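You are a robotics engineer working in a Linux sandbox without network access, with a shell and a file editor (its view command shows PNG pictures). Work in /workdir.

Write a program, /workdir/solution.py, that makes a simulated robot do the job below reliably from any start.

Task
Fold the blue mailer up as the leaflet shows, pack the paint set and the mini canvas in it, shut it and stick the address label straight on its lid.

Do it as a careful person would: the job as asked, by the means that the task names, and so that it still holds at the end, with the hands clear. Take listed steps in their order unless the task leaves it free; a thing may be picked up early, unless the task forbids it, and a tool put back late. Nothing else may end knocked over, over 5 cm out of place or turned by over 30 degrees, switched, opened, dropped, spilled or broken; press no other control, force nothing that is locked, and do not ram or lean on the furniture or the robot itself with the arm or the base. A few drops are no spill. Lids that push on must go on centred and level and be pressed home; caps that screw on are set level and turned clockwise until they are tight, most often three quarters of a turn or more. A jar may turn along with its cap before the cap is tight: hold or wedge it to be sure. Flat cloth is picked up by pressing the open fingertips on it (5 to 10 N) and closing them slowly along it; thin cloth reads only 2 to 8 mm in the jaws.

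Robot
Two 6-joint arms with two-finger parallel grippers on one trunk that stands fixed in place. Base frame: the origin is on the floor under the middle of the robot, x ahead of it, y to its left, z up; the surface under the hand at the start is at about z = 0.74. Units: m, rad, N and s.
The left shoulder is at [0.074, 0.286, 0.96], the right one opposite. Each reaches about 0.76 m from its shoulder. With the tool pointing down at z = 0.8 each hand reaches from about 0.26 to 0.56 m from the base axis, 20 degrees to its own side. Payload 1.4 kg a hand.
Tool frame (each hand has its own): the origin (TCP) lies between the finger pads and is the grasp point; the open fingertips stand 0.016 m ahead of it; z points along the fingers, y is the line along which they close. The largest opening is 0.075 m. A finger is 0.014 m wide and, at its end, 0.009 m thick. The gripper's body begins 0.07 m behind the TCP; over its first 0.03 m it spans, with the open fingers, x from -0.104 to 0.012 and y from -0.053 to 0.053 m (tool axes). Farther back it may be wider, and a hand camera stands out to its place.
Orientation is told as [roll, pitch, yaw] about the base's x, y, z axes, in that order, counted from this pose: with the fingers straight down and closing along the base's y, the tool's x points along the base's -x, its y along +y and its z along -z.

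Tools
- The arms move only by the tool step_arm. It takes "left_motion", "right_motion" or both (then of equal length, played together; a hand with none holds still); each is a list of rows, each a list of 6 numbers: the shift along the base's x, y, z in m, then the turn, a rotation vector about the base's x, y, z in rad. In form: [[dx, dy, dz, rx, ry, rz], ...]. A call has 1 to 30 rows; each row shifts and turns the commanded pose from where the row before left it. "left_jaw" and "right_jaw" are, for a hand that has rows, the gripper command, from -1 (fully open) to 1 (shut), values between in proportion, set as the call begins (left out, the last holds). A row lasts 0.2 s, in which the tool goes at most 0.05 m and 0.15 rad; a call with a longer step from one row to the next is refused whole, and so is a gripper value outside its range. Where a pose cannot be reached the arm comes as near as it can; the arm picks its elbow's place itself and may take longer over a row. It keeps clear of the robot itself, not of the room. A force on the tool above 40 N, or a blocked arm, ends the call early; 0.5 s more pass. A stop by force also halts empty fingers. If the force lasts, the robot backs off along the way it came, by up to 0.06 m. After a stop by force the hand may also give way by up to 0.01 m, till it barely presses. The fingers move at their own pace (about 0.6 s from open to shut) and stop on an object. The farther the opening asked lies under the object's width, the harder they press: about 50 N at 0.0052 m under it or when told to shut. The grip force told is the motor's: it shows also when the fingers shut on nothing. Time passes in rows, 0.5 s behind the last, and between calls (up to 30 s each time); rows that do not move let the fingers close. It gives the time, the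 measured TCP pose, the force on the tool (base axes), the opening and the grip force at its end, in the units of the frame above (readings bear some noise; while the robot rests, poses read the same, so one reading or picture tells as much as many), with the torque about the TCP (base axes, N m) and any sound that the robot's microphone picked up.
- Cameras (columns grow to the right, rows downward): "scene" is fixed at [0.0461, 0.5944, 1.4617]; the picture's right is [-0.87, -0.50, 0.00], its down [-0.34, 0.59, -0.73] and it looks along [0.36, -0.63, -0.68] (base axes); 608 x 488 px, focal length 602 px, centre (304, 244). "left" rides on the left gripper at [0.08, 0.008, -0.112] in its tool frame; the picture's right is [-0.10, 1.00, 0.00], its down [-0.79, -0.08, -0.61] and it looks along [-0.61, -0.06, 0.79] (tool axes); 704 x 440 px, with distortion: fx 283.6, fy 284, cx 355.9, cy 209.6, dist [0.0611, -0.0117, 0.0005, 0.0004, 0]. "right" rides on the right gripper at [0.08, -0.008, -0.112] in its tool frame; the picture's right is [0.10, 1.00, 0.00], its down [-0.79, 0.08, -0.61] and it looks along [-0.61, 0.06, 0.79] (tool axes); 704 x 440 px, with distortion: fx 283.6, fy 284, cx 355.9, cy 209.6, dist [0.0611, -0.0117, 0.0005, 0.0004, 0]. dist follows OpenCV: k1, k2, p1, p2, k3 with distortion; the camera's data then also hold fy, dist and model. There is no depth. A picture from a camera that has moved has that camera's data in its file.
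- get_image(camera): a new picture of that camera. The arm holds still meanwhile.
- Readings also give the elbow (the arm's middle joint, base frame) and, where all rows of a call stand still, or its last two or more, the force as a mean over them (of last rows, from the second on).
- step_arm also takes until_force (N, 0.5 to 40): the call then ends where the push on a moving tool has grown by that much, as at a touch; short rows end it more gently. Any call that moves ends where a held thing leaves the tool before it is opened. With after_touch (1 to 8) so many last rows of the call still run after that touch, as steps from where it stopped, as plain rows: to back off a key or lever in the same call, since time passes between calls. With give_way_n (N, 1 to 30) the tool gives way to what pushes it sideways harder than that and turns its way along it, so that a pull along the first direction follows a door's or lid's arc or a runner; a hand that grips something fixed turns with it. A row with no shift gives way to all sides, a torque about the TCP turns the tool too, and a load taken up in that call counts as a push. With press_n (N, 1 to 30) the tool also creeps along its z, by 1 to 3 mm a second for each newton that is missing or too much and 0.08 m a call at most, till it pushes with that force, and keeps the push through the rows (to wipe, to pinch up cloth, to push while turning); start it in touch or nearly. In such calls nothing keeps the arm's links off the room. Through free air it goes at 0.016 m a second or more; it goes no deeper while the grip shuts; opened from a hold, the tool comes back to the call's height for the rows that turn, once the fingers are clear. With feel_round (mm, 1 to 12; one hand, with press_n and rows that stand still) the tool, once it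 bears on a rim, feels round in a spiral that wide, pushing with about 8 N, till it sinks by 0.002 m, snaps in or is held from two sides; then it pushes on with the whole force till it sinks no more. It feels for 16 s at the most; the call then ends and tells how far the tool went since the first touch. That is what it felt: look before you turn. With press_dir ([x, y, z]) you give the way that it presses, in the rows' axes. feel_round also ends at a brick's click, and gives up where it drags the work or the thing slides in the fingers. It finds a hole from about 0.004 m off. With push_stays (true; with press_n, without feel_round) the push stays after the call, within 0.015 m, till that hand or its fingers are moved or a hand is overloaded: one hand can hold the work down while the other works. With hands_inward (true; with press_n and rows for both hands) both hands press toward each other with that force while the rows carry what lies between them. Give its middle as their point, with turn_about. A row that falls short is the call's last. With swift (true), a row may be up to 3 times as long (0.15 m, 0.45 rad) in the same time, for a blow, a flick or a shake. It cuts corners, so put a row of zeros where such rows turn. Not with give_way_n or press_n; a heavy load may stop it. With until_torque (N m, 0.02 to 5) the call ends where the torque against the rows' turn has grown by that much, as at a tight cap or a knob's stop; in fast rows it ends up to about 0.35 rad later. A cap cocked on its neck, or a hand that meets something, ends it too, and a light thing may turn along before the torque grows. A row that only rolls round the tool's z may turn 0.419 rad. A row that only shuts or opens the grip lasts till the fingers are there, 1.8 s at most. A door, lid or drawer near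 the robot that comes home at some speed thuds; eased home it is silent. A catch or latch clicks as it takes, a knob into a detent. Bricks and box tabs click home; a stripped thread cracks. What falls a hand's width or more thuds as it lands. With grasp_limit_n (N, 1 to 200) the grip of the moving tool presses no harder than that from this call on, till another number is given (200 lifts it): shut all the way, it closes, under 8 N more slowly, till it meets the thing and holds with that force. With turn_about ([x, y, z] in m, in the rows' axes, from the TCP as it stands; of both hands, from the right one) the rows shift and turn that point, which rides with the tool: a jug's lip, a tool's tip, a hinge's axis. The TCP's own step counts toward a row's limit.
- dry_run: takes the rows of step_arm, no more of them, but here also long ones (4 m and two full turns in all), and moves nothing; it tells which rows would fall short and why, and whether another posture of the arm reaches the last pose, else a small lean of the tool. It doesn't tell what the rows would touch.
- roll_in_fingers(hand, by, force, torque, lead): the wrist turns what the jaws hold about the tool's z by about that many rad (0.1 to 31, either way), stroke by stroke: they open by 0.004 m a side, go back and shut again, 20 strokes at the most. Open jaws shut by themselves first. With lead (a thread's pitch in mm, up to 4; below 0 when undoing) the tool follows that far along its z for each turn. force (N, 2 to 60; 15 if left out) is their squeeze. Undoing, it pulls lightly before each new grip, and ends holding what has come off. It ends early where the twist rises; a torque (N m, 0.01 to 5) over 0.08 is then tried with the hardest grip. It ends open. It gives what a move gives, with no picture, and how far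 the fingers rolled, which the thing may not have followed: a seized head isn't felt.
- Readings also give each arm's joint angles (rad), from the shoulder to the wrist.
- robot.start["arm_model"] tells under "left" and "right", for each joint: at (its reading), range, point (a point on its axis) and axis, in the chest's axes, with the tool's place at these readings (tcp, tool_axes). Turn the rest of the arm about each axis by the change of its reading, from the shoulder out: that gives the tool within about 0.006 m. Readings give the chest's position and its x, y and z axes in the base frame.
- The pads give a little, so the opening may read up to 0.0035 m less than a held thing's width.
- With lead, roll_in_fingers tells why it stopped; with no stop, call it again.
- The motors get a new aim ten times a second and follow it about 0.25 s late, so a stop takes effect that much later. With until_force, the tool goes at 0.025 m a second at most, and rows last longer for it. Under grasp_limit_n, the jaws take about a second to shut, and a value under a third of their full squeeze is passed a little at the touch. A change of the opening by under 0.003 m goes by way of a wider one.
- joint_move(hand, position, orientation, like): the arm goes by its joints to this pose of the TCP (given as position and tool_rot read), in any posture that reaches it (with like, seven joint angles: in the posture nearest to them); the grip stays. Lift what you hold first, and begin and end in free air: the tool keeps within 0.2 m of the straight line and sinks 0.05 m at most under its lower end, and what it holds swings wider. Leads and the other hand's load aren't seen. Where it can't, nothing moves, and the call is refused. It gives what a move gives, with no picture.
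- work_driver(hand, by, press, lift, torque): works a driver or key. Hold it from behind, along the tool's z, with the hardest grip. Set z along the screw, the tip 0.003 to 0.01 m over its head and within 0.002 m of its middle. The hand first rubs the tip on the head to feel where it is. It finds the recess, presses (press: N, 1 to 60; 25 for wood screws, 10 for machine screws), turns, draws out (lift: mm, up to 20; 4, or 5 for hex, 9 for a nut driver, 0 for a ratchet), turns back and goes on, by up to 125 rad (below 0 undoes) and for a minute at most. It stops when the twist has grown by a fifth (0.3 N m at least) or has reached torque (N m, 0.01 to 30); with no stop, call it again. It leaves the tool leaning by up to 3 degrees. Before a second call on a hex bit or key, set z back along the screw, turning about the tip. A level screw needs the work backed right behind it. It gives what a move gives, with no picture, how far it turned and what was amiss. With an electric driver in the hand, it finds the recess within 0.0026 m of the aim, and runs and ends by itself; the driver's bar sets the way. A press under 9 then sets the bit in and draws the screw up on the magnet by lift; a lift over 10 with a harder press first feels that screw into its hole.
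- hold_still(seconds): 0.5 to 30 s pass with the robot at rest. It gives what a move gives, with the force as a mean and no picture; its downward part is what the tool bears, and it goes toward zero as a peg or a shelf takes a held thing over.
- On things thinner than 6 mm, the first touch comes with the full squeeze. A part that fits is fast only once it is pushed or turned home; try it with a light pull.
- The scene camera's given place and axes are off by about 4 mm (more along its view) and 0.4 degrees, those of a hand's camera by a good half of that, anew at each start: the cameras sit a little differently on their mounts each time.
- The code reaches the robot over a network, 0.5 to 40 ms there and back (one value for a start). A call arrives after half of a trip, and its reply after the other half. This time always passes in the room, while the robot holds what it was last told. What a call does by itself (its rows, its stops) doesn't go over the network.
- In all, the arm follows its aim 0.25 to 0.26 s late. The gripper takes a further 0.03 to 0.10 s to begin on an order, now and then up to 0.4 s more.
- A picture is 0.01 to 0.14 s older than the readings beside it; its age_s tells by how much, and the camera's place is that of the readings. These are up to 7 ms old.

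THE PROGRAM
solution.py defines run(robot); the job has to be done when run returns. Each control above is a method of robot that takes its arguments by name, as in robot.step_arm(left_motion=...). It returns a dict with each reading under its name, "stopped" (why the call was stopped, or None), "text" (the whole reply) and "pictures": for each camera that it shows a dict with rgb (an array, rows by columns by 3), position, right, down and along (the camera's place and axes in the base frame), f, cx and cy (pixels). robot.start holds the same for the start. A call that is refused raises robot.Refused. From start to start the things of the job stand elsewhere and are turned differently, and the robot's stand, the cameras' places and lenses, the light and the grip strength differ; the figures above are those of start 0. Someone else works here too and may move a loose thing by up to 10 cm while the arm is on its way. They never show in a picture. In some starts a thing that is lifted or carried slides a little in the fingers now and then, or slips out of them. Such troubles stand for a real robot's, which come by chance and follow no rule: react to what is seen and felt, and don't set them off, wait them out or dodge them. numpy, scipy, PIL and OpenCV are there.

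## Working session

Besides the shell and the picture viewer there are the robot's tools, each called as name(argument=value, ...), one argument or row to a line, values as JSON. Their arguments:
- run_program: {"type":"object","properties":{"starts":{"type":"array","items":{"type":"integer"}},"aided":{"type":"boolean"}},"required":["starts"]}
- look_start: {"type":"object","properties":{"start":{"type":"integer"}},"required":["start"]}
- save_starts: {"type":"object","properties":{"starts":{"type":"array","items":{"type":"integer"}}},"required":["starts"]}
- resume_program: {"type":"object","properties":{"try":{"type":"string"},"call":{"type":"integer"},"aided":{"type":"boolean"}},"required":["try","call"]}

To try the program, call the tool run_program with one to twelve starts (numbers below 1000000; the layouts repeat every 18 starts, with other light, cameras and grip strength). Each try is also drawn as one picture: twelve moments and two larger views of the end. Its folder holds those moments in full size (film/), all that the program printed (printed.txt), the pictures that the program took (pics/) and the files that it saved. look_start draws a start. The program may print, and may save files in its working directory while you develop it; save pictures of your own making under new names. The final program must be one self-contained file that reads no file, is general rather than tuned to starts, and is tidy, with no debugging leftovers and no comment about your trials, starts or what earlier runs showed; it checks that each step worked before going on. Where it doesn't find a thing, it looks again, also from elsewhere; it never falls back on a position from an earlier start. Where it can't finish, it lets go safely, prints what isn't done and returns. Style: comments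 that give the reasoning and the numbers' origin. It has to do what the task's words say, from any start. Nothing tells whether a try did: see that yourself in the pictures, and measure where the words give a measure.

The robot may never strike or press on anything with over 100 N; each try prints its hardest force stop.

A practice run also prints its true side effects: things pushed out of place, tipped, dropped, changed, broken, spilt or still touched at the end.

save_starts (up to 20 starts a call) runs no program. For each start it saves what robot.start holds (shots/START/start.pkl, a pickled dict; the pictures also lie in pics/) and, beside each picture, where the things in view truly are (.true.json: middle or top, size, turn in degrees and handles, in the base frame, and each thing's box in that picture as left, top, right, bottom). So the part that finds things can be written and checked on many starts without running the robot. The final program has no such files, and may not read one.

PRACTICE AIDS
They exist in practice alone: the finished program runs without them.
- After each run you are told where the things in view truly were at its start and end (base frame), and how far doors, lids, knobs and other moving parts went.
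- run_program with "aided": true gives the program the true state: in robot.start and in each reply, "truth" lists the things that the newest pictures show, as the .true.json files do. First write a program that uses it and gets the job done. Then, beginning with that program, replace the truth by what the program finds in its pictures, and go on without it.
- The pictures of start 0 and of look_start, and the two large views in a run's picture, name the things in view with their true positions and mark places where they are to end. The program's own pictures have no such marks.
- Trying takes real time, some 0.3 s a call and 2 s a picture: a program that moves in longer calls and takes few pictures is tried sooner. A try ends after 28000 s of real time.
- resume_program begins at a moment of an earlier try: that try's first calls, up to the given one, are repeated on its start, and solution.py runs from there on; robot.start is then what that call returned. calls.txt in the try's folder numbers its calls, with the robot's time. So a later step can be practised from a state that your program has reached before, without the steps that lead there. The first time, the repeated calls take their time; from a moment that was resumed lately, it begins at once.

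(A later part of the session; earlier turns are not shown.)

```bash
cd /workdir && grep -n -E "debug|label_note" src/{kin,see,hand,arm,blank,things,survey,mailer,sight,plan,bench,fold,pack,job}.py | cut -c1-200
```

```text
src/arm.py:148:                    debug('  stop', again, stop[:75])
src/arm.py:201:            debug('settle', (arm.reading - arm.command)[:3, 3] * 1000)
src/things.py:40:        debug('   quality', self.name, float(quality))
src/survey.py:116:    debug('calibration', len(sightings), len(views), np.sqrt((errors ** 2).mean(0)))
src/bench.py:89:            debug_fit(self, fit, count)
src/bench.py:174:        debug('shove', arm.hand, tip_of(way.poses[1]) * 1000, station[:2, 3], math.degrees(yaw_of(station)), best[0])
src/bench.py:217:            debug('station', routes.stations[best[1]][:2, 3], round(math.degrees(yaw_of(routes.stations[best[1]]))), best[2] * 1000, routes.cost[best[1]])
src/bench.py:219:            debug('   slide', arm.hand, way.how[0], len(stations))
src/bench.py:223:                debug('!!', trouble)
src/bench.py:236:            debug('--', step.name, arm.hand, way.how, *[hold.how for hold in holds])
src/bench.py:244:                debug('!!', trouble)
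src/bench.py:283:        debug_found(self, thing)
src/bench.py:378:            debug('aside', thing.name, thing.T[:2, 3], plan[0].hand, plan[1:3], plan[3][:2, 3])
src/bench.py:384:                debug('!!', trouble)
src/fold.py:324:        debug_look(bench, arm, "back", angle, wall_angle(), sunk(angle))
src/fold.py:507:            debug('!!', trouble)
src/fold.py:535:        debug_side(bench, arm, self.side, 'rolled')
src/fold.py:548:        debug_side(bench, arm, self.side, 'borne')
src/fold.py:558:        debug_side(bench, arm, self.side, 'swung')
src/fold.py:563:            debug_side(bench, arm, self.side, 'clamp', squeeze * 1000)
src/fold.py:565:            debug_side(bench, arm, self.side, 'ease', ease * 1000)
src/fold.py:568:                debug_side(bench, arm, self.side, 'drag')
src/pack.py:49:        debug_look(bench, arm, "tuck")
src/pack.py:168:        debug_lid(bench, arm, "over")
src/pack.py:171:        debug_lid(bench, arm, "insist")
src/pack.py:177:            debug_lid(bench, arm, "tuck", slope, tuck, round(width * 1000), (tip_of(arm.now()) - tip_of(T)) @ m.T[:3, :3] * 1000)
src/pack.py:181:            debug_lid(bench, arm, "open")
src/pack.py:183:        debug_lid(bench, arm, "home")
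src/pack.py:188:            debug_lid(bench, arm, "square")
src/pack.py:193:        debug_lid(bench, arm, "eased")
src/pack.py:195:        debug_lid(bench, arm, "free")
src/pack.py:268:        debug('   bend', bend)
src/pack.py:277:        label_note(bench, arm, 'above')
src/pack.py:279:        label_note(bench, arm, 'laid')
src/pack.py:281:        label_note(bench, arm, 'pinned')
src/pack.py:284:        label_note(bench, arm, 'back')
src/pack.py:287:        label_note(bench, arm, 'free')
src/pack.py:320:        label_note(bench, arm, 'smooth')
```

```bash
cd /workdir && cat x.py e55.py && cat src/job.py
```

```text
def short(n):
    w=n[12:].split(); s={'left':-1,'right':1}.get(w[0])
    k=' '.join(w[1:] if s else w); k={'front wall':'front','back wall':'back','tuck flap':'tuck','lid wing':'wing','outer wall':'outer','wall top':'top','inner wall':'inner'}.get(k,k)
    return (k,s) if s else k
def nm(k): return k.replace(' ','') if isinstance(k,str) else k[0].replace(' ear','E')+'+-'[k[1]<0]
def debug(*a): print(*[round(float(v),3) if isinstance(v,(float,np.floating)) else v for v in a])
def aided(b): return 'blue mailer' in b.rig.robot.truth
def sounds(b):
    r=b.rig.robot; k=getattr(r,'heard',0) if 'heard' in r.__dict__ else 0; r.heard=len(r.log)
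    return ' '.join(l for _,_,x in r.log[k:] for l in x.get('text','').splitlines() if 'sound' in l.lower() or 'click' in l.lower())
def debug_look(b,arm,*a):
    debug('  ',*a,(tip_of(inv(b.mailer.T)@arm.now())*1000).round(1),arm.force.round(0),b.rig.robot.angles())
LOOKS=[]
def true_mailer(b,since):
    r=b.rig.robot; m=r.truth['blue mailer']; yaw=np.radians(m['yaw']); B=b.mailer.T
    if np.cos(yaw)*B[0,0]+np.sin(yaw)*B[1,0]<0: yaw+=np.pi
    return b.G@on_table(*m['centre'][:2],yaw),{short(n):t['now'] for n,t in r.truth.items() if 'now' in t and t['n']>=since}
def debug_fit(b,fit,count):
    import sys
    r=b.rig.robot; e=''; rec=dict(cams=[(s.camera.n,s.camera.arm.hand if s.camera.arm else 'scene',s.calibrated,np.packbits(s.camera.hidden)) for s in fit.sights],before=(mailer_of(fit.expected).T,mailer_of(fit.expected).angles),fit=(fit.mailer.T,fit.mailer.angles),loose=[n for n,l in zip(NAMES,fit.loose) if l],count=count,n=r.n,by=sys._getframe(2).f_code.co_qualname)
    ch=' '.join(f'{nm(k)}={v:.0f}' for k,v in fit.mailer.angles.items() if k in rec['loose'] or abs(v-rec['before'][1][k])>8)
    if aided(b):
        T,A=true_mailer(b,r.n-1); d=inv(T)@fit.mailer.T; true=Mailer(T,fit.mailer.angles|A); rec.update(after=(T,true.angles),seen=list(A),tilt=r.truth['blue mailer']['tilt'],G=b.G)
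        p=1000*np.linalg.norm(d[:2,3]); y=np.degrees(yaw_of(d))
        bad=[f'{nm(k)}:{true.slope(k):.0f}/{fit.mailer.slope(k):.0f}' for k in A if k[0]!='top' and abs(true.slope(k)-fit.mailer.slope(k))>8 and not (k[0]=='inner' and true.locked(k[1]) and fit.mailer.locked(k[1]))]
        if p>4 or abs(y)>2: bad.insert(0,f'pos {p:.0f},{y:.0f}')
        e=('ERR '+' '.join(bad) if bad else '')+' | '+r.angles()+(f" tilt {rec['tilt']}" if rec['tilt']>2 else '')
    LOOKS.append(rec); debug('   look',count,f'{fit.misfit:.2f}',fit.mailer.T[:2,3].round(3),round(np.degrees(yaw_of(fit.mailer.T))),ch,'?'+','.join(map(nm,fit.open_questions())) if fit.open_questions() else '',e,sounds(b))
def debug_found(b,thing):
    r=b.rig.robot; t=[v for n,v in r.truth.items() if n.endswith(thing.name) and 'centre' in v]; p=apply(inv(b.mailer.T),thing.T[:3,3])*1000
    debug('   find',thing.name,p.round(),'packed'*int(thing.packed),*([((thing.T[:3,3]-apply(b.G,t[0]['centre']))*1000).round()[:2],round((np.degrees(yaw_of(inv(b.G)@thing.T))-t[0]['yaw']+45)%90-45),t[0]['tilt'] or '',r.n-t[0]['n']] if t else []))
def keep(b,name):
    mark(b.rig,name,B=b.mailer.T,G=b.G,angles=b.mailer.angles,heights=b.room.heights.astype(np.float16),table=b.room.table,things=[t.T for t in b.things],packed=[t.packed for t in b.things]); print('  t',round(b.rig.reply['t']),'cpu',round(time.process_time()))
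def label_note(b,arm,*a):
    r=b.rig.robot; t=r.truth.get('address label'); M=b.mailer.T
    if t: debug('  ',*a,(tip_of(inv(M)@arm.now())*1000).round(),round(arm.opening*1000,1),(apply(inv(M)@b.G,t['centre'])*1000).round(),round((t['yaw']-np.degrees(yaw_of(inv(b.G)@M)))%180,1),t['tilt'],r.n-t['n'],sounds(b))
def ang(b,*names): return [b.rig.robot.truth.get('blue mailer '+n,{}).get('now') for n in names]
def debug_side(b,arm,side,*a):
    s='right ' if side>0 else 'left '
    debug('  ',*a,ang(b,s+'outer wall',s+'wall top',s+'inner wall'),round(arm.opening*1000,1),round(arm.squeeze),round(arm.force[2]),sounds(b))
def debug_lid(b,arm,*a):
    M=b.mailer.T; T=inv(M)@arm.now(); y=T[:3,1]*np.sign(T[1,1])
    debug('  ',*a,ang(b,'back wall','lid','tuck flap','left lid wing','right lid wing','front wall'),((tip_of(T)+y*arm.opening/2)*1000).round()[1:],(arm.force@M[:3,:3]).round(),round(arm.opening*1000),round(arm.squeeze),(apply(inv(M)@b.G,b.rig.robot.truth['blue mailer']['centre'])*1000).round()[:2] if aided(b) else '',sounds(b))
_survey,_do,_look=Bench.survey,Bench.do,Rig.look
def survey(b):
    b.G=np.eye(4); b.stage=0; _survey(b); LOOKS.append(dict(scene=b.rig.scene,things=[t.T for t in b.things]))
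    if aided(b):
        B,_=true_mailer(b,0); b.G=b.mailer.T@inv(B)
        for t in b.things: debug_found(b,t)
def do(b,steps):
    keep(b,'abcdefghijklmnop'[b.stage]); b.stage+=1
    try: _do(b,steps)
    except Trouble: keep(b,'z'); raise
def look(rig,name):
    c=_look(rig,name); c.n=rig.robot.n; return c
Bench.survey,Bench.do,Rig.look=survey,do,look


def stages(bench):
    """The job as groups of steps; within a group the order is free.

    Flaps are easiest to crease while the blank lies flat, so those of the later pictures are creased first.
    """
    sides = (1, -1)
    creases = [Crease("front", 59.2, (-30, 30), 162, 90, 12), Crease("tuck", 52.3, (-25, 25))]
    creases += [Crease(("top", side), 64.7, (-22, 22)) for side in sides]
    creases += [Crease(("wing", side), 51, (163.7,), 159) for side in sides]
    paint_set, canvas = bench.goods
    labels = [StickLabel(bench, turn) for turn in (0, 180)]
    return [creases, [Ear("front", side) for side in sides], [BackWall()], [Ear("back", side) for side in sides],
            [RollOver(side) for side in sides], [BendTuck()],
            [Pack(bench, paint_set, 0)], [Pack(bench, canvas, paint_set.height)],
            [Shut(labels)], labels, [SmoothLabel(bench)]]


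def faults(bench):
    """What the last pictures show to be wrong with the finished parcel."""
    m, label = bench.mailer, bench.label
    askew = abs((math.degrees(yaw_of(inv(m.T) @ label.stuck.T)) + 45) % 90 - 45)
    checks = {"the lid has come open": m.slope("lid") < 170, "the label isn't on the lid": not label.packed,
              f"the label is {askew:.0f} degrees askew": askew > 5}
    return [fault for fault, found in checks.items() if found]


def run(robot):
    bench = Bench(Rig(robot))
    left = stages(bench)
    try:
        bench.survey()
        for _ in bench.goods:
            bench.make_room(0.03)
        while left:
            bench.do(left[0])
            del left[0]
        print("; ".join(faults(bench)) or "The mailer is folded, packed, shut and labelled.")
    except (Trouble, robot.Refused) as trouble:
        names = dict.fromkeys(step.name for steps in left for step in steps)
        print(f"Stopped because {trouble}. Not done: {', '.join(names)}.")
    finally:
        bench.withdraw(bench.arms)
```

```bash
cd /workdir && cat src/bench.py
```

```text
class Bench:
    """The robot with what it knows of the table and the mailer."""

    def __init__(self, rig):
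        self.rig, self.arms = rig, list(rig.arms.values())
        self.room, self.mailer = Room.unseen(), Mailer(np.eye(4))
        self.things = *self.goods, self.label = loose_things()
        self.parking = {arm: parking(arm, rig.scene[:3, 3]) for arm in self.arms}

    def survey(self):
        blank, views = calibrate(self)
        self.mailer, self.rig.scene = Mailer(blank), views[0].T
        for thing in self.things:
            if not thing.find(views):
                raise Trouble(f"the {thing.name} isn't to be seen")
        self.room = Room.mapped(views, blank, [thing.boxes()[0] for thing in self.things])
        self.note_things()

    def note_things(self, without=None):
        self.room.set_things([box for thing in self.things if thing is not without and not thing.packed for box in thing.boxes()])

    def other(self, arm):
        return self.rig.right if arm is self.rig.left else self.rig.left

    def clear(self, arm, poses, shape, commands=None):
        """The clearance of each pose from the room, the robot and the mailer."""
        poses, other = np.array(poses), self.other(arm)
        balls = arm.kin.shape(poses, shape)
        gaps = [self.room.gap(balls), self.mailer.gap(balls)]
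        for own, others in ((poses, other.aim), (arm.commanded(poses) if commands is None else commands, other.command)):
            beside = other.kin.shape(others, hand_shape(other.opening), True)
            gaps.append([gap_between(b, beside) for b in arm.kin.shape(own, shape, True)])
        return np.min(gaps, 0)

    def travel(self, arm, target, width=None):
        """To a pose through free air: by the joints, lifted and drawn back as far as it takes."""
        kin, shape = arm.kin, np.vstack([hand_shape(max(arm.opening, width or 0)), arm.load])
        command, end = arm.solve(target)
        if kin.margin(end) < 0:
            raise Trouble(f"the {arm.hand} hand can't reach {np.round(target[:3, 3], 3)}")
        start = kin.posture(arm.command)
        start = arm.q if np.isnan(start).any() else start
        share = np.linspace(0, 1, 21)
        joints = start + share[:, None] * (end - start)
        direct = [kin.forward(q)[0] for q in joints]
        corrections = np.array([between(arm.aim @ inv(direct[0]), target @ inv(command), s) for s in share])
        bulge = np.minimum(1, 5 * np.minimum(share, 1 - share))
        best = (-np.inf, None)
        for up, back, out in DETOURS:
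            bent = kin.posture(np.array([shifted(T, b * np.array([-back, arm.side * out, up]))
                                         for b, T in zip(bulge, direct)]))
            if np.isnan(bent).any():
                continue
            bent = np.clip(bent, np.minimum(joints, kin.range[:, 0] + 0.06), np.maximum(joints, kin.range[:, 1] - 0.06))
            path = np.array([kin.forward(q)[0] for q in bent])
            gaps = self.clear(arm, corrections @ path, shape, path)
            spare = (gaps - np.minimum(0.02, np.interp(share, [0, 0.2, 0.8, 1], [gaps[0], 0.02, 0.02, gaps[-1]]))).min()
            if spare > best[0] + 0.002 and bent[1:-1, 2].min() > 0.5:
                best = (spare, path)
            if best[0] > -0.002:
                break
        if best[0] < -0.018:
            raise Trouble(f"the {arm.hand} hand finds no free way")
        rows = [arm.correction(kin.posture(T)) @ T for T in thinned(best[1], 0.25)[:-1]]
        self.rig.play({arm: rows + [target]}, None if width is None else {arm: width})
        self.rig.settle(arm)

    def park(self, *arms):
        for arm in arms or self.arms:
            if np.linalg.norm(arm.aim - self.parking[arm]) > 0.01:
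                self.travel(arm, self.parking[arm])

    def look(self, arm, *loose, stay=False, thorough=False):
        """Brings the mailer's state up to date, from more places if need be; loose are the creases just worked on.

        Tells whether the pictures have left nothing open.
        """
        expected, near = self.mailer, self.mailer.at("floor", 0, 40)
        views, scenes = [], []
        for count in range(5):
            views.append(Sight(self.rig.look(arm.hand), near))
            scenes.append(Sight(self.rig.look("scene"), near))
            scene = max(scenes, key=lambda sight: (sight.votes > 0).sum())
            fit = Fit([scene] + views[-3:], expected, loose)
            if fit.misfit > 0.8:
                fit = max(fit, Fit(fit.sights, expected, loose if count < 2 else NAMES, wide=True), key=lambda f: f.score)
            debug_fit(self, fit, count)
            if fit.misfit < 0.8:
                self.mailer, near = fit.mailer, fit.mailer.at("floor", 0, 40)
                if stay or count > 1 or not (fit.open_questions() or thorough and count == 0):
                    # What counts is where things are for the hands, so the fixed camera follows theirs by degrees.
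                    self.rig.scene = between(scene.calibrated, scene.camera.T, 0.5 * (fit.misfit < 0.6))
                    return not fit.open_questions()
            if stay:
                break
            if not self.other(arm).retreat:
                with contextlib.suppress(Trouble):
                    self.park(self.other(arm))
                arm = self.other(arm) if count == 2 else arm
            self.view(arm, fit.open_questions(), views)
        if fit.misfit > 1.2:
            raise Trouble("the mailer can't be made out")
        self.mailer = fit.mailer
        return False

    def view(self, arm, wanted, earlier):
        """Takes the hand to where its camera sees some panels well, and from another side than before."""
        m, wanted = self.mailer, NAMES if "floor" in wanted else wanted or NAMES
        target = np.mean([apply(m.frame(name), EDGES[name].mean(0)) for name in wanted], 0) / 2 + m.at("floor", 0, 0, 30) / 2
        options = []
        for *angles, distance in itertools.product(range(-90, 91, 45), (-25, 0, 25, 45), (-25, 0, 25), (0.24, 0.29)):
            axes = attitude(arm, *angles)
            # The middle of what the fingers leave free of the picture lies 17 degrees off their direction.
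            eye = target - distance * axes @ [-0.29, 0, 0.96]
            T = pose(eye - axes @ arm.mount[:3, 3], axes)
            if arm.room(T) > 0.012 and self.clear(arm, [T], OPEN_HAND)[0] > 0.035:
                weights = marks_seen(eye, 60, state_of(m)[None])[2][0]
                seen = sum(math.sqrt(weights[MARK_PANEL == NAMES.index(name)].sum()) for name in wanted)
                apart = min((np.linalg.norm(unit(eye - target) - unit(sight.eye - target)) for sight in earlier), default=1)
                options.append((seen * (0.4 + min(apart, 0.6)) / (1 + rows_between(arm.aim, T, 0.25) / 100), len(options), T))
        for *_, T in sorted(options, reverse=True)[:4]:
            with contextlib.suppress(Trouble):
                return self.travel(arm, T)
        self.park(arm)

    def slide(self, arm, way, stations):
        """Takes hold of the mailer and slides it through some stations."""
        rig, start, width = self.rig, stations[0], way.how[1]
        above, grasp = way.poses
        self.park(self.other(arm))
        self.travel(arm, start @ above, width)
        rig.move({arm: start @ grasp}, speed=0.1)
        rig.grip({arm: 0}, grasp_limit_n=30)
        if 0.001 < arm.opening < 0.013:
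            rig.play({arm: thinned([shifted(S @ grasp, 0.006 * EZ) for S in stations] + [stations[-1] @ grasp], 0.12)})
            self.mailer = self.mailer.moved(stations[-1])
        rig.grip({arm: width})
        rig.move({arm: self.mailer.T @ above}, speed=0.15)

    def shove(self, choices, routes):
        """Pushes the flat blank by its cut edge toward where some step can be done. Tells if it found a way to."""
        m, best, corners = self.mailer, (-np.inf,), np.pad(box_corners(-0.1, 0.1, -0.05, 0.15), ((0, 0), (0, 2)))

        def values(stations):
            for choice in choices:
                choice.weigh(stations)
            return np.clip([choice.value for choice in choices], 0, 0.02).max(0)

        def apart(stations, T):
            return np.linalg.norm(placed(stations, corners) - placed(T, corners), axis=-1).mean(-1)

        near = routes.stations[np.argsort(apart(routes.stations, m.T))[:3000:2]]
        good = near[values(near) > GOOD]
        for point, out in zip(*edge_points(OUTLINE, 0.03)):
            # The finger comes down 0.008 m off the edge; the blank may go less far than foreseen, or farther.
            stations = m.T @ np.array([pushed(point, -out, length) for length in (0.035, 0.05, 0.065)])
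            if rims_gap(m.rims(), stations, self.room).min() < 0.006 or not self.room.bears(placed(stations, MIDDLE)).all():
                continue
            # Leaning toward the robot, the fingers reach the far edges too.
            for lean, arm, turn in itertools.product((0, 18, 32), self.arms, (90, 180, 270)):
                axes = m.own().leaning(180 - math.degrees(yaw_of(m.T)), lean, math.degrees(math.atan2(out[1], out[0])) + turn)
                first, last = (standing_on(point + along * out, axes) for along in (0.015, -0.043))
                way = Way([shifted(first, 0.05 * EZ), first, last, shifted(last, 0.05 * EZ)], SHUT_HAND, None)
                if (m.own().gap(placed(first, SHUT_HAND)) > 0.002 and self.room.bears((m.T @ way.poses)[:, :3, 3])
                        and way.clearance(arm, m.T[None], self.room, True)[0] > 0.01):
                    worth = values(stations).mean() - 0.2 * apart(good, stations[1]).min(initial=1)
                    best = max(best, (worth, arm, way, stations[1]), key=lambda option: option[0])
                    break
        if len(best) == 1:
            return False
        _, arm, way, station = best
        debug('shove', arm.hand, tip_of(way.poses[1]) * 1000, station[:2, 3], math.degrees(yaw_of(station)), best[0])
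        above, first, last, away = m.T @ way.poses
        self.park(self.other(arm))
        self.travel(arm, above, 0)
        self.rig.move({arm: shifted(first, 0.008 * EZ)}, speed=0.1)
        self.rig.move({arm: [arm.loaded(T, -4 * EZ) for T in (first, last)] + [shifted(between(last, first, 0.1), 0.008 * EZ)]}, speed=0.03)
        self.rig.move({arm: away}, speed=0.1)
        self.mailer = m.moved(station)
        self.look(arm, thorough=True)
        return True

    def arrange(self, steps):
        """Slides the mailer, if need be, to where one of some steps can be done; gives that step and its plan."""
        for attempt in range(8):
            choices = [Choice(step, self) for step in steps]
            here, step = max(((c.best(0), c.step) for c in choices), key=lambda o: o[0][0])
            if here[0] > (GOOD if attempt == 0 else 0.009):
                return step, here[1:]
            routes = Routes(self)
            reached = np.flatnonzero(np.isfinite(routes.cost))
            # A sample of the stations will do; it is densest near by.
            odds = np.random.default_rng(attempt).random(len(reached)) * (routes.cost[reached] + 20)
            reached = reached[np.argsort(np.where(reached == routes.first, 0, odds))[:2500]]
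            for choice in choices:
                choice.weigh(routes.stations[reached])
            # A station counts by the steps that it serves well, less the trouble of getting there.
            worth = lambda value: np.where(value > TIGHT, np.minimum(value / (1.5 * GOOD), 1) ** 2, 0)
            total = lambda worths: worths.max(0) + 0.25 * worths.sum(0)
            hope = total(np.array([worth(c.value) for c in choices])) - routes.cost[reached] / 300
            best = (-np.inf, None, None)
            for k in np.argsort(-hope)[:400]:
                if hope[k] < best[0] + 0.03:
                    break
                values = np.array([c.best(k)[0] for c in choices])
                score = total(worth(values)) - routes.cost[reached[k]] / 300
                if values.max() > TIGHT and score > best[0]:
                    best = (score, reached[k], values)
            if best[1] is None:
                if max(self.mailer.angles.values()) < 30 and attempt < 4 and self.shove(choices, routes) or self.make_room():
                    continue
                raise Trouble("there is no room to " + steps[0].name)
            if best[1] == routes.first:
                return step, here[1:]
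            debug('station', routes.stations[best[1]][:2, 3], round(math.degrees(yaw_of(routes.stations[best[1]]))), best[2] * 1000, routes.cost[best[1]])
            (arm, way), stations = routes.first_stroke(best[1])
            debug('   slide', arm.hand, way.how[0], len(stations))
            try:
                self.slide(arm, way, stations)
            except Trouble as trouble:
                debug('!!', trouble)
                self.withdraw([arm])
            self.look(arm)
        raise Trouble("the mailer can't be brought into place to " + steps[0].name)

    def do(self, steps):
        """Does some steps in the order that their places suggest, each until the mailer shows that it has worked."""
        tries = dict.fromkeys(steps, 0)
        while steps := [step for step in steps if not step.done(self.mailer, tries[step])]:
            step = max(steps, key=tries.get)
            if tries[step] >= 5:
                raise Trouble("it didn't work to " + step.name)
            step, (arm, way, holder, *holds) = self.arrange(steps)
            debug('--', step.name, arm.hand, way.how, *[hold.how for hold in holds])
            tries[step] += 1
            step.failures += ((arm, way.how, self.mailer.T),)
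            try:
                if not holds:
                    self.park(holder)
                step.run(self, arm, way, holder, *holds)
            except Trouble as trouble:
                debug('!!', trouble)
                self.withdraw([arm, holder], step.opening)
                self.look(arm, *step.loose, thorough=True)

    def grasps_on(self, thing, mind_mailer=True):
        """For each arm and tilt of the hand with which a thing can be picked up: the clearance and the grasp."""
        self.note_things(without=thing)
        found = {}
        # The jaws square a thing up that lies a little askew between them.
        for arm, tilt, flip, skew in itertools.product(self.arms, Thing.TILTS, (1, -1), (0, -0.25, 0.25)):
            G = thing.T @ pose(axes=rot(skew * EZ)) @ thing.grasp(flip, tilt)
            way = Way([shifted(G, 0.075 * EZ), G], hand_shape(2 * thing.half[1] + 0.02), None)
            gap = way.clearance(arm, np.eye(4)[None], self.room, True)[0]
            if mind_mailer:
                gap = min(gap, self.mailer.gap(placed(way.poses, upper(way.shape, 0.006))).min() + 0.004)
            gap = min(gap, 0.01) if skew else gap
            if gap > found.get((arm, tilt), (TIGHT,))[0]:
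                found[arm, tilt] = (gap, G)
        self.note_things()
        return found

    def find_again(self, thing, arm):
        """Looks for a thing where it should be; if it isn't there, all over the table and in the box."""
        cameras, expected = [self.rig.look(name) for name in (arm.hand, "scene")], thing.T
        if not thing.find(cameras, expected, 0.11):
            self.park()
            cameras = [self.rig.look("scene")]
            for seeker in self.arms:
                for T in overviews(seeker):
                    with contextlib.suppress(Trouble):
                        self.travel(seeker, T)
                        cameras.append(self.rig.look(seeker.hand))
                self.park(seeker)
            in_box = [shifted(self.mailer.T, (CARD + level) * EZ) for level in (0, self.goods[0].height)]
            if not (any(thing.find(cameras, T, 0.04) for T in in_box if thing in self.goods) or thing.find(cameras)):
                raise Trouble(f"the {thing.name} isn't to be seen")
        thing.packed = (np.abs(apply(inv(self.mailer.T), thing.T[:3, 3])[:2]) < [0.05, 0.025]).all()
        thing.moved_aside &= np.linalg.norm((thing.T - expected)[:3, 3]) < 0.03
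        self.note_things()
        debug_found(self, thing)

    def find_stuck_label(self, arm):
        """Looks for the label on the lid, a second time with the hands out of the way. Tells if it is there."""
        lid = shifted(self.mailer.T, HEIGHT / 1000 * EZ)
        for again in (False, True):
            if again:
                self.park()
                self.view(arm, ["lid"], [])
            if self.label.stuck.find([self.rig.look(name) for name in (arm.hand, "scene")], lid, 0.05):
                return True
        return False

    def confirm(self, thing, arm):
        """Looks at a thing from close by before it is touched; gives the small change of its pose."""
        before, hovering = thing.T, arm.aim
        self.find_again(thing, arm)
        change = inv(before) @ thing.T
        change = change @ pose(axes=rot(np.pi * (change[0, 0] < 0) * EZ))
        if np.linalg.norm(change[:3, 3]) > 0.015 or abs(yaw_of(change)) > 0.15 or np.linalg.norm(arm.aim - hovering) > 0.01:
            raise Trouble(f"the {thing.name} has been moved")
        return before @ change @ inv(before)

    def carry(self, thing, arm, flip, tilt, goal):
        """Picks a thing up and sets it down at goal; 0.075 m up, it passes over the box's walls."""
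        rig, width = self.rig, 2 * thing.half[1]
        _, G = self.grasps_on(thing).get((arm, tilt), (0, None))
        if G is None:
            raise Trouble(f"the {thing.name} can't be got at")
        self.travel(arm, shifted(G, 0.075 * EZ), min(0.075, width + 0.024))
        G = self.confirm(thing, arm) @ G
        rig.move({arm: [shifted(G, 0.04 * EZ), G]}, speed=0.1)
        rig.play({arm: [arm.aim] * 5}, {arm: 0}, grasp_limit_n=30)

        def held():
            return abs(arm.opening - width + 0.001) < 0.004

        try:
            if held():
                rig.move({arm: shifted(G, 0.075 * EZ)}, speed=0.12)
                arm.load = placed(inv(G) @ thing.T, np.pad(np.vstack([thing.outline, thing.outline / 2]), ((0, 0), (0, 2))))
            self.note_things(without=thing)
            # If the way to the goal turns out to be barred, the thing is put back where it was.
            for place, G in ((goal, goal @ thing.grasp(flip, tilt)), (thing.T, G)):
                with contextlib.suppress(Trouble):
                    if held():
                        self.travel(arm, shifted(G, 0.075 * EZ))
                    if held():
                        rig.move({arm: shifted(G, 0.015 * EZ)}, speed=0.1)
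                        rig.move({arm: G}, speed=0.04)
                if not held():
                    raise Trouble(f"the {thing.name} isn't in the hand")
                if np.linalg.norm(tip_of(arm.now()) - tip_of(G)) < 0.012:
                    break
                rig.move({arm: shifted(arm.aim, max(0, G[2, 3] + 0.075 - arm.aim[2, 3]) * EZ)}, speed=0.1)
            rig.grip({arm: width + 0.008})
            rig.move({arm: shifted(G, 0.075 * EZ)}, speed=0.12)
            thing.T = place
        finally:
            arm.load = arm.load[:0]
            self.find_again(thing, arm)

    def spare_place(self, thing, grasps):
        """The arm, the grasp and the place with which a thing is best got out of the way, or None."""
        self.note_things(without=thing)
        places = np.array([on_table(x, y, yaw) for x, y, yaw in itertools.product(
            np.arange(0.22, 0.56, 0.02), np.arange(-0.6, 0.6, 0.02), np.radians(np.arange(0, 180, 30)))])
        spots = placed(places, np.pad(np.vstack([thing.outline * 1.3, thing.outline * [0, 1.8]]), ((0, 0), (0, 2))))
        free = np.minimum(self.room.gap(spots, "card"), self.mailer.gap(spots) - 0.03)
        places = places[self.room.bears(spots) & (free > 0.02)]
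        gaps = {}
        for arm, tilt, flip in itertools.product(self.arms, Thing.TILTS, (1, -1)):
            G = thing.grasp(flip, tilt)
            gaps[arm, flip, tilt] = Way([shifted(G, 0.075 * EZ), G], OPEN_HAND, None).clearance(arm, places, self.room, True)
        self.note_things()
        # The mailer is worked on midway between the shoulders.
        worth = np.minimum(np.abs(places[:, 1, 3] + 0.05), 0.42) - 0.1 * np.linalg.norm(places[:, :2, 3] - thing.T[:2, 3], axis=1)
        # From there it has to be picked up again with a tilt that fits into the box.
        worth += 10 * np.clip([gap for (_, _, tilt), gap in gaps.items() if -24 <= tilt <= 0], 0, GOOD).max(0)
        best = (-np.inf, None)
        for (arm, flip, tilt), gap in gaps.items():
            if (arm, tilt) in grasps and (gap > GOOD).any():
                values = np.where(gap > GOOD, worth + np.minimum(gap, 0.03), -np.inf)
                value = values.max() + 5 * min(grasps[arm, tilt][0], GOOD) - 5e-4 * abs(tilt)
                best = max(best, (value, (arm, flip, tilt, places[values.argmax()])), key=lambda option: option[0])
        return best[1]

    def move_aside(self, thing):
        """Carries a thing that is in the way, or hard to get at, to a free place at the side."""
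        for _ in range(3):
            if not self.grasps_on(thing):
                self.room.review(thing)
            plan = self.spare_place(thing, self.grasps_on(thing))
            if plan is None:
                break
            debug('aside', thing.name, thing.T[:2, 3], plan[0].hand, plan[1:3], plan[3][:2, 3])
            try:
                self.park(self.other(plan[0]))
                self.carry(thing, *plan)
                break
            except Trouble as trouble:
                debug('!!', trouble)
                self.withdraw([plan[0]])
        thing.moved_aside = True

    def make_room(self, within=np.inf):
        """Moves the thing aside that is nearest to the mailer, if any is within some distance."""
        gaps = {thing: self.mailer.gap(placed(thing.T, np.pad(along_outline(thing.outline, 0.01), ((0, 0), (0, 1)))))
                for thing in self.goods if not thing.moved_aside and not thing.packed}
        near = [thing for thing in sorted(gaps, key=gaps.get) if gaps[thing] < within]
        for thing in near[:1]:
            self.move_aside(thing)
        return bool(near)

    def withdraw(self, arms, opening=0.03):
        """Lets go, draws the hands back out the way their fingers point, as far as they can, and parks them."""
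        for arm in arms:
            arm.retreat = None
        for arm in arms:
            with contextlib.suppress(Trouble):
                if arm.aim[2, 3] < TABLE + 0.2:
                    self.rig.move({arm: arm.now()}, speed=0.1)
        for arm in sorted(arms, key=lambda arm: arm.opening > 0.001):
            if arm.aim[2, 3] < TABLE + 0.2:
                with contextlib.suppress(Trouble):
                    if 0.001 < arm.opening < opening:
                        self.rig.grip({arm: opening})
                        self.rig.move({arm: arm.now()}, speed=0.1)
                options = [shifted(arm.aim, length * unit(up * EZ - arm.aim[:3, 2]))
                           for length in (0.11, 0.08, 0.05, 0.02) for up in (0, 0.4, 1, 10)]
                with contextlib.suppress(Trouble, StopIteration):
                    self.rig.move({arm: next(T for T in options if arm.room(T) > 0.002)}, speed=0.1)
        for arm in list(arms) * 2:
            with contextlib.suppress(Trouble):
                self.park(arm)

    def press(self, arm, hold, force, first=True):
        """Holds the mailer down with shut fingertips; if this comes first, the other hand makes way."""
        above, T = self.mailer.T @ hold.poses
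        other = self.other(arm)
        beside = other.kin.shape(other.aim, OPEN_HAND, True)
        if first and min(gap_between(arm.kin.shape(P, SHUT_HAND, True), beside) for P in (above, T)) < 0.05:
            self.park(other)
        self.travel(arm, above, 0)
        self.rig.move({arm: shifted(T, -0.012 * T[:3, 2])}, speed=0.15)
        self.rig.move({arm: [shifted(T, -0.003 * EZ), arm.loaded(T, -force * EZ)]}, speed=0.06)
        arm.retreat = [T, above]

    def let_go(self, arm):
        way, arm.retreat = arm.retreat, None
        self.rig.move({arm: way}, speed=0.15)


# Ways round: how far up, back to the robot and out to the arm's own side; the shortest first.
DETOURS = sorted(itertools.product((0, 0.03, 0.06, 0.1, 0.15), (0, 0.04, 0.08, -0.04), (0, 0.06, 0.12)),
                 key=np.linalg.norm)


def thinned(poses, speed):
    """Rows at a steady speed along closely spaced poses."""
    length = np.cumsum([0] + [rows_between(A, B, speed) + 1e-6 for A, B in zip(poses, poses[1:])])
    places = np.interp(np.linspace(0, length[-1], math.ceil(length[-1]) + 1)[1:], length, np.arange(len(poses)))
    return [between(poses[min(int(s), len(poses) - 2)], poses[min(int(s), len(poses) - 2) + 1],
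                    s - min(int(s), len(poses) - 2)) for s in places]
```

```bash
cd /workdir && sed -n 1,30p src/kin.py && echo ---- && sed -n 120,237p src/arm.py && echo ---- && sed -n 1,98p src/things.py && echo ---- && sed -n 60,117p src/survey.py
```

```text
import contextlib
import itertools
import math
import re
import time

import cv2
import numpy as np
from scipy import ndimage, optimize, sparse
from scipy.sparse.csgraph import dijkstra
from scipy.spatial import ConvexHull, cKDTree
from scipy.spatial.distance import cdist
from scipy.spatial.transform import Rotation

EX, EY, EZ = np.eye(3)
HANDS = ("left", "right")
TABLE = 0.740
DOWN = np.diag([-1.0, 1.0, -1.0])   # tool axes (columns) at tool_rot = 0


def unit(v):
    v = np.asarray(v, float)
    return v / np.linalg.norm(v)


def cross(a, b):
    """np.cross for one pair, many times faster."""
    return np.array([a[1] * b[2] - a[2] * b[1], a[2] * b[0] - a[0] * b[2], a[0] * b[1] - a[1] * b[0]])


----
        for arm, path in paths.items():
            for target in path:
                command, found = arm.solve(target)
                if arm.kin.margin(found) < -0.04:
                    raise Trouble(f"the {arm.hand} hand can't reach {np.round(target[:3, 3], 3)}")
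                commands[arm].append(command)
        first = 0
        while first < count:
            last = min(first + 24, count)
            ahead = {arm: commands[arm][first:last] for arm in paths}
            # After a stop the first step may be a long one.
            lead = math.ceil(max(rows_between(arm.command, ahead[arm][0], 1) for arm in paths) / 1.05)
            arguments = {arm.hand + "_jaw": jaw(w) for arm, w in (jaws or {}).items()}
            for arm in paths:
                poses = [between(arm.command, ahead[arm][0], k / lead) for k in range(lead)] or [arm.command]
                poses += ahead[arm]
                arguments[arm.hand + "_motion"] = [
                    np.r_[B[:3, 3] - A[:3, 3], rotvec(B[:3, :3] @ A[:3, :3].T)].tolist() for A, B in zip(poses, poses[1:])]
            try:
                reply = self.take(self.robot.step_arm(**arguments, **options))
            except self.robot.Refused as refusal:
                raise Trouble(str(refusal)) from None
            for arm in paths:
                arm.command, arm.aim = commands[arm][last - 1], paths[arm][last - 1]
            stop = reply["stopped"]
            if stop:
                pushes = self.after_stop(paths)
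                if "left the tool" not in stop:
                    debug('  stop', again, stop[:75])
                    again -= 1
                    if again < 0 or max(np.linalg.norm(arm.force) for arm in paths) > 15:
                        raise Trouble(stop)
                if pushes:
                    self.play(pushes)
                last = first + max(0, int(re.search(r"row (\d+)", stop)[1]) - max(lead, 1))
            elif "out of reach" in reply["text"]:
                for arm in paths:
                    self.anchor(arm)
                raise Trouble(next(line for line in reply["text"].splitlines() if "out of reach" in line))
            first = last

    def move(self, goals, speed=0.2, jaws=None, **options):
        """Straight through each hand's list of poses; both hands keep in step."""
        goals = {a: g if isinstance(g, list) else [g] for a, g in goals.items()}
        paths = {arm: [] for arm in goals}
        last = {arm: arm.aim for arm in goals}
        for k in range(max(len(g) for g in goals.values())):
            ends = {arm: g[min(k, len(g) - 1)] for arm, g in goals.items()}
            count = max(1, math.ceil(max(rows_between(last[arm], ends[arm], speed) for arm in goals)))
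            for arm in goals:
                paths[arm] += [between(last[arm], ends[arm], (i + 1) / count) for i in range(count)]
            last = ends
        self.play(paths, jaws, **options)

    def grip(self, widths, **options):
        self.play({arm: [arm.aim] * 3 for arm in widths}, widths, **options)

    def wait(self, seconds):
        parts = math.ceil(seconds / 30)
        for _ in range(parts):
            if self.take(self.robot.hold_still(seconds=seconds / parts))["stopped"] and (pushes := self.after_stop(())):
                self.play(pushes)

    def after_stop(self, moving):
        """A stop drops the commands of both hands. Gives the rows with which a holding hand takes its push up again."""
        pushes = {arm: [arm.aim] * 2 for arm in self.arms.values() if arm.retreat and arm not in moving}
        for arm in self.arms.values():
            self.anchor(arm)
        return pushes

    def anchor(self, arm):
        """Makes the command known again by sending the arm to where it is."""
        arm.command, arm.aim = arm.reading, arm.now()
        angles = Rotation.from_matrix(arm.command[:3, :3] @ DOWN).as_euler("xyz")
        with contextlib.suppress(self.robot.Refused):
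            self.take(self.robot.joint_move(hand=arm.hand, position=arm.command[:3, 3].tolist(),
                                            orientation=angles.tolist(), like=np.insert(arm.q, 2, 0).tolist()))

    def settle(self, arm):
        """In free air the hand follows its command; if it hasn't, the robot has cut the command short unannounced."""
        if np.linalg.norm(arm.reading[:3, 3] - arm.command[:3, 3]) > 0.008:
            debug('settle', (arm.reading - arm.command)[:3, 3] * 1000)
            aim = arm.aim
            self.anchor(arm)
            self.move({arm: aim}, speed=0.1)

    def insist(self, arm, T):
        """Under load the soft joints leave the fingertips short of T, so the aim is moved on by what is missing."""
        for _ in range(2):
            missing = tip_of(T) - tip_of(arm.now())
            if np.linalg.norm(missing) > 0.002:
                self.move({arm: shifted(arm.aim, np.clip(missing, -0.008, 0.008))}, speed=0.05)

    def look(self, name):
        """A picture with the calibrated pose of its camera."""
        camera = Camera(self.robot.get_image(camera=name)["pictures"][name])
        if name in self.arms:
            arm = self.arms[name]
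            camera.arm, camera.q, camera.reading = arm, arm.q, arm.reading
            camera.T = arm.now() @ arm.lens()
        else:
            camera.T = self.scene
        for arm in self.arms.values():
            parts = [placed(arm.now(), part) for part in hand_parts(arm.opening)]
            for part in parts[:3] if arm is camera.arm else parts + [arm.kin.shape(arm.now(), SHUT_HAND)[-6:]]:
                camera.hide(part)
        return camera


def jaw(width):
    return float(np.clip(1 - 2 * width / 0.075, -1, 1))


def rows_between(A, B, speed):
    """Rows from A to B; a row lasts 0.2 s and may hold 0.05 m and 0.15 rad."""
    shift = np.linalg.norm(B[:3, 3] - A[:3, 3])
    turn = np.linalg.norm(rotvec(B[:3, :3] @ A[:3, :3].T))
    return max(shift / min(0.2 * speed, 0.045), turn / min(0.135, 2 * speed))
----


class Thing:
    """A loose thing, known by the colour and the size (m) of its top."""
    TILTS = (0, -12, 12, -24, 24, -36, 36)   # of the hand along it, in degrees

    def __init__(self, name, colour, length, width, height):
        self.name, self.colour, self.height = name, colour, height
        self.half = np.array([length, width, height]) / 2
        self.outline = np.array(box_corners(-1, 1, -1, 1)) * self.half[:2]
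        self.T, self.pictures = None, []   # its pose, on the table under its middle, and where it was last found
        self.packed = self.moved_aside = False

    def boxes(self):
        """The room that it takes: poses and half sizes."""
        return [(shifted(self.T, self.height / 2 * EZ), self.half)]

    def grasp(self, flip, tilt):
        """The tool pose across its width, in its own frame; the fingertips stay 4 mm above what it lies on."""
        axes = rot((flip < 0) * np.pi * EZ) @ DOWN @ rot(math.radians(tilt) * EY)
        return with_tip([0, 0, 0.004 + 0.006 * abs(math.sin(math.radians(tilt)))], axes)

    def layers(self):
        """Outlines on its top, each with what its colours count for it."""
        return [(self.outline, {self.colour: 1, "wood": -1, "card": -0.5})]

    def silhouette(self, camera):
        return 1 - camera.shows("wood") - camera.shows("card") - camera.hidden

    def find(self, cameras, near=None, within=0.0):
        """Looks for it all over the table, or within some distance of a pose and at its level. Tells if it is there."""
        cell, corner, shape, level = 0.004, np.array([0.1, -0.66]), (170, 290), TABLE
        if near is not None:
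            corner, shape, level = near[:2, 3] - within - 0.07, (round(2 * (within + 0.07) / cell),) * 2, near[2, 3]
        layers = []
        for outline, colours in self.layers():
            votes = (sum(weight * camera.shows(colour) for colour, weight in colours.items()) for camera in cameras)
            layers.append((outline, mosaic(cameras, votes, cell, corner, shape, level + self.height)))
        T, quality = match_outlines(layers, cell, corner, 3, 6)
        debug('   quality', self.name, float(quality))
        if quality > 0.4:
            self.T, self.pictures = self.refined(cameras, shifted(T, (level - TABLE) * EZ)), cameras[-8:]
        return quality > 0.4

    def refined(self, cameras, T):
        """The pose near T at which its rim best fits its silhouette in the nearest pictures."""
        rim, normals = edge_points(self.outline, 0.003)
        views = []
        for camera in sorted(cameras, key=lambda c: np.linalg.norm(c.T[:3, 3] - T[:3, 3])):
            # Where a side is turned to the camera, its lower edge is the rim.
            facing = dot(apply(inv(T), camera.T[:3, 3]) - rim, normals) > 0
            points = rim + (self.height - 2 * self.half[2] * facing)[:, None] * EZ
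            pixels = camera.project(apply(T, points + np.array([-0.008, 0.008])[:, None, None] * normals))
            seen = (camera.inside(pixels) & (sample(camera.hidden, pixels) == 0)).all(0)
            if seen.mean() > 0.6 and len(views) < 6:
                views.append((camera, cv2.GaussianBlur(self.silhouette(camera), (0, 0), 1), points[seen], normals[seen]))

        def moved(x):
            return T @ pose([x[0], x[1], 0], rot(x[2] / self.half[0] * EZ))

        def misfit(x, depths):
            return sum((np.sign(depths) @ sample(image, camera.project(apply(moved(x), points + depths[:, None, None] * out)))).sum()
                       for camera, image, points, out in views)

        x = np.zeros(3)
        for reach in (0.006, 0.002):
            x = optimize.minimize(misfit, x, (np.linspace(-reach, reach, 6),), "Nelder-Mead", options={
                "initial_simplex": x + reach * np.eye(4, 3), "xatol": 1e-4, "fatol": 1.0}).x
        return moved(x)


class Label(Thing):
    """The label, which sticks out over the front edge of its dark feeder; its y runs toward the feeder."""
    BEHIND, FEEDER = 0.0475, np.array([0.06, 0.059, 0.0375])   # the feeder's middle from the label's; its half sizes

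    def __init__(self):
        super().__init__("label", "paper", 0.054, 0.07, 0)
        self.height = 2 * self.FEEDER[2]
        self.stuck = Thing("label", "white", *2 * self.half)   # the same once it is on the lid

    def boxes(self):
        # The label itself is brushed off by the lightest touch, so it is given 5 mm more.
        return [(self.T @ pose([0, behind, self.height / 2]), half)
                for behind, half in ((self.BEHIND, self.FEEDER), (0, self.half + [0.005, 0.005, self.height / 2]))]

    def layers(self):
        x, y, _ = self.FEEDER
        top = box_corners(-x, x, self.BEHIND - y, self.BEHIND + y)
        notch = self.outline[[0, 3, 2, 1]].clip([-1, self.BEHIND - y], 1)
        return [(self.outline, {"paper": 1, "dark": -1, "wood": -1, "card": -1}),
                (np.vstack([top[:1], notch, top[1:]]), {"dark": 1, "paper": -1, "wood": -1, "card": -1})]

    def silhouette(self, camera):
        return camera.shows("paper")


def loose_things():
    return Thing("paint set", "orange", 0.11, 0.038, 0.018), Thing("canvas", "white", 0.076, 0.051, 0.017), Label()
----
        fixes = {arm: Arm.USUAL + Arm.SPREAD * z[3 + k * size:3 + (k + 1) * size] for k, arm in enumerate(arms)}
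        return on_table(*(np.r_[blank[:2, 3], yaw_of(blank)] + 0.05 * z[:3])), fixes

    def errors(z):
        place, fixes = unpack(z)
        out = [z]
        for (camera, seen, _), W in zip(sightings, whiten):
            arm, T = camera.arm, camera.given
            if arm:
                T = arm.correction(camera.q, fixes[arm], weights[id(camera)]) @ camera.reading @ arm.lens(fixes[arm])
            d = inv(place @ seen) @ T
            out.append(W @ np.r_[d[:3, 3], cv2.Rodrigues(d[:3, :3])[0].ravel()])
        return np.concatenate(out)

    z, left_over, _ = least_squares(errors, np.zeros(3 + 2 * size), 1e-3, 4.0, 3)
    place, fixes = unpack(z)
    for arm in arms:
        command = arm.solve(arm.aim)[0]
        arm.fix = fixes[arm]
        arm.aim = arm.correction(arm.q) @ command
    return place, left_over[len(z):].reshape(-1, 6)


def calibrate(bench):
    """Finds the flat blank and uses it as the target on which both arms are calibrated. Gives it and all the views."""
    rig, arms = bench.rig, bench.arms
    start = [Camera(p) for p in rig.robot.start["pictures"].values()]
    bench.park()
    views = [rig.look(name) for name in ("scene",) + HANDS]
    blank, quality = find_blank(start + views)
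    if quality < 0.5:
        raise Trouble("the flat mailer isn't to be seen")
    for arm in arms:
        lens = Camera(rig.robot.start["pictures"][arm.hand])
        poses = overviews(arm)[:2]
        # 0.1 m clears the label feeder, the tallest thing near the blank.
        poses += [survey_pose(arm, lens, blank, attitude(arm, *angles), 0.15 - 0.05 * (k % 4 > 0))
                  for k, angles in enumerate(SURVEY_ATTITUDES)]
        for T in poses:
            if T is not None:
                with contextlib.suppress(Trouble):
                    bench.travel(arm, T)
                    views.append(rig.look(arm.hand))
        bench.park(arm)
    sightings = []
    for camera in views:
        found = locate_camera(camera, blank, 0.12 if camera.arm else 0.02)
        if found:
            # How far the scene camera's given pose may be off.
            given = np.diag([0.004, 0.004, 0.008, 0.007, 0.007, 0.007]) ** 2 * (camera.arm is None)
            sightings.append((camera, found[0], found[1] + given))
    blank, errors = fit_calibration(rig, sightings, blank)
    for camera in views[1:]:
        camera.T = camera.arm.correction(camera.q) @ camera.reading @ camera.arm.lens()
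    for camera, seen, _ in sightings:
        camera.T = blank @ seen
    debug('calibration', len(sightings), len(views), np.sqrt((errors ** 2).mean(0)))
    return blank, views
```

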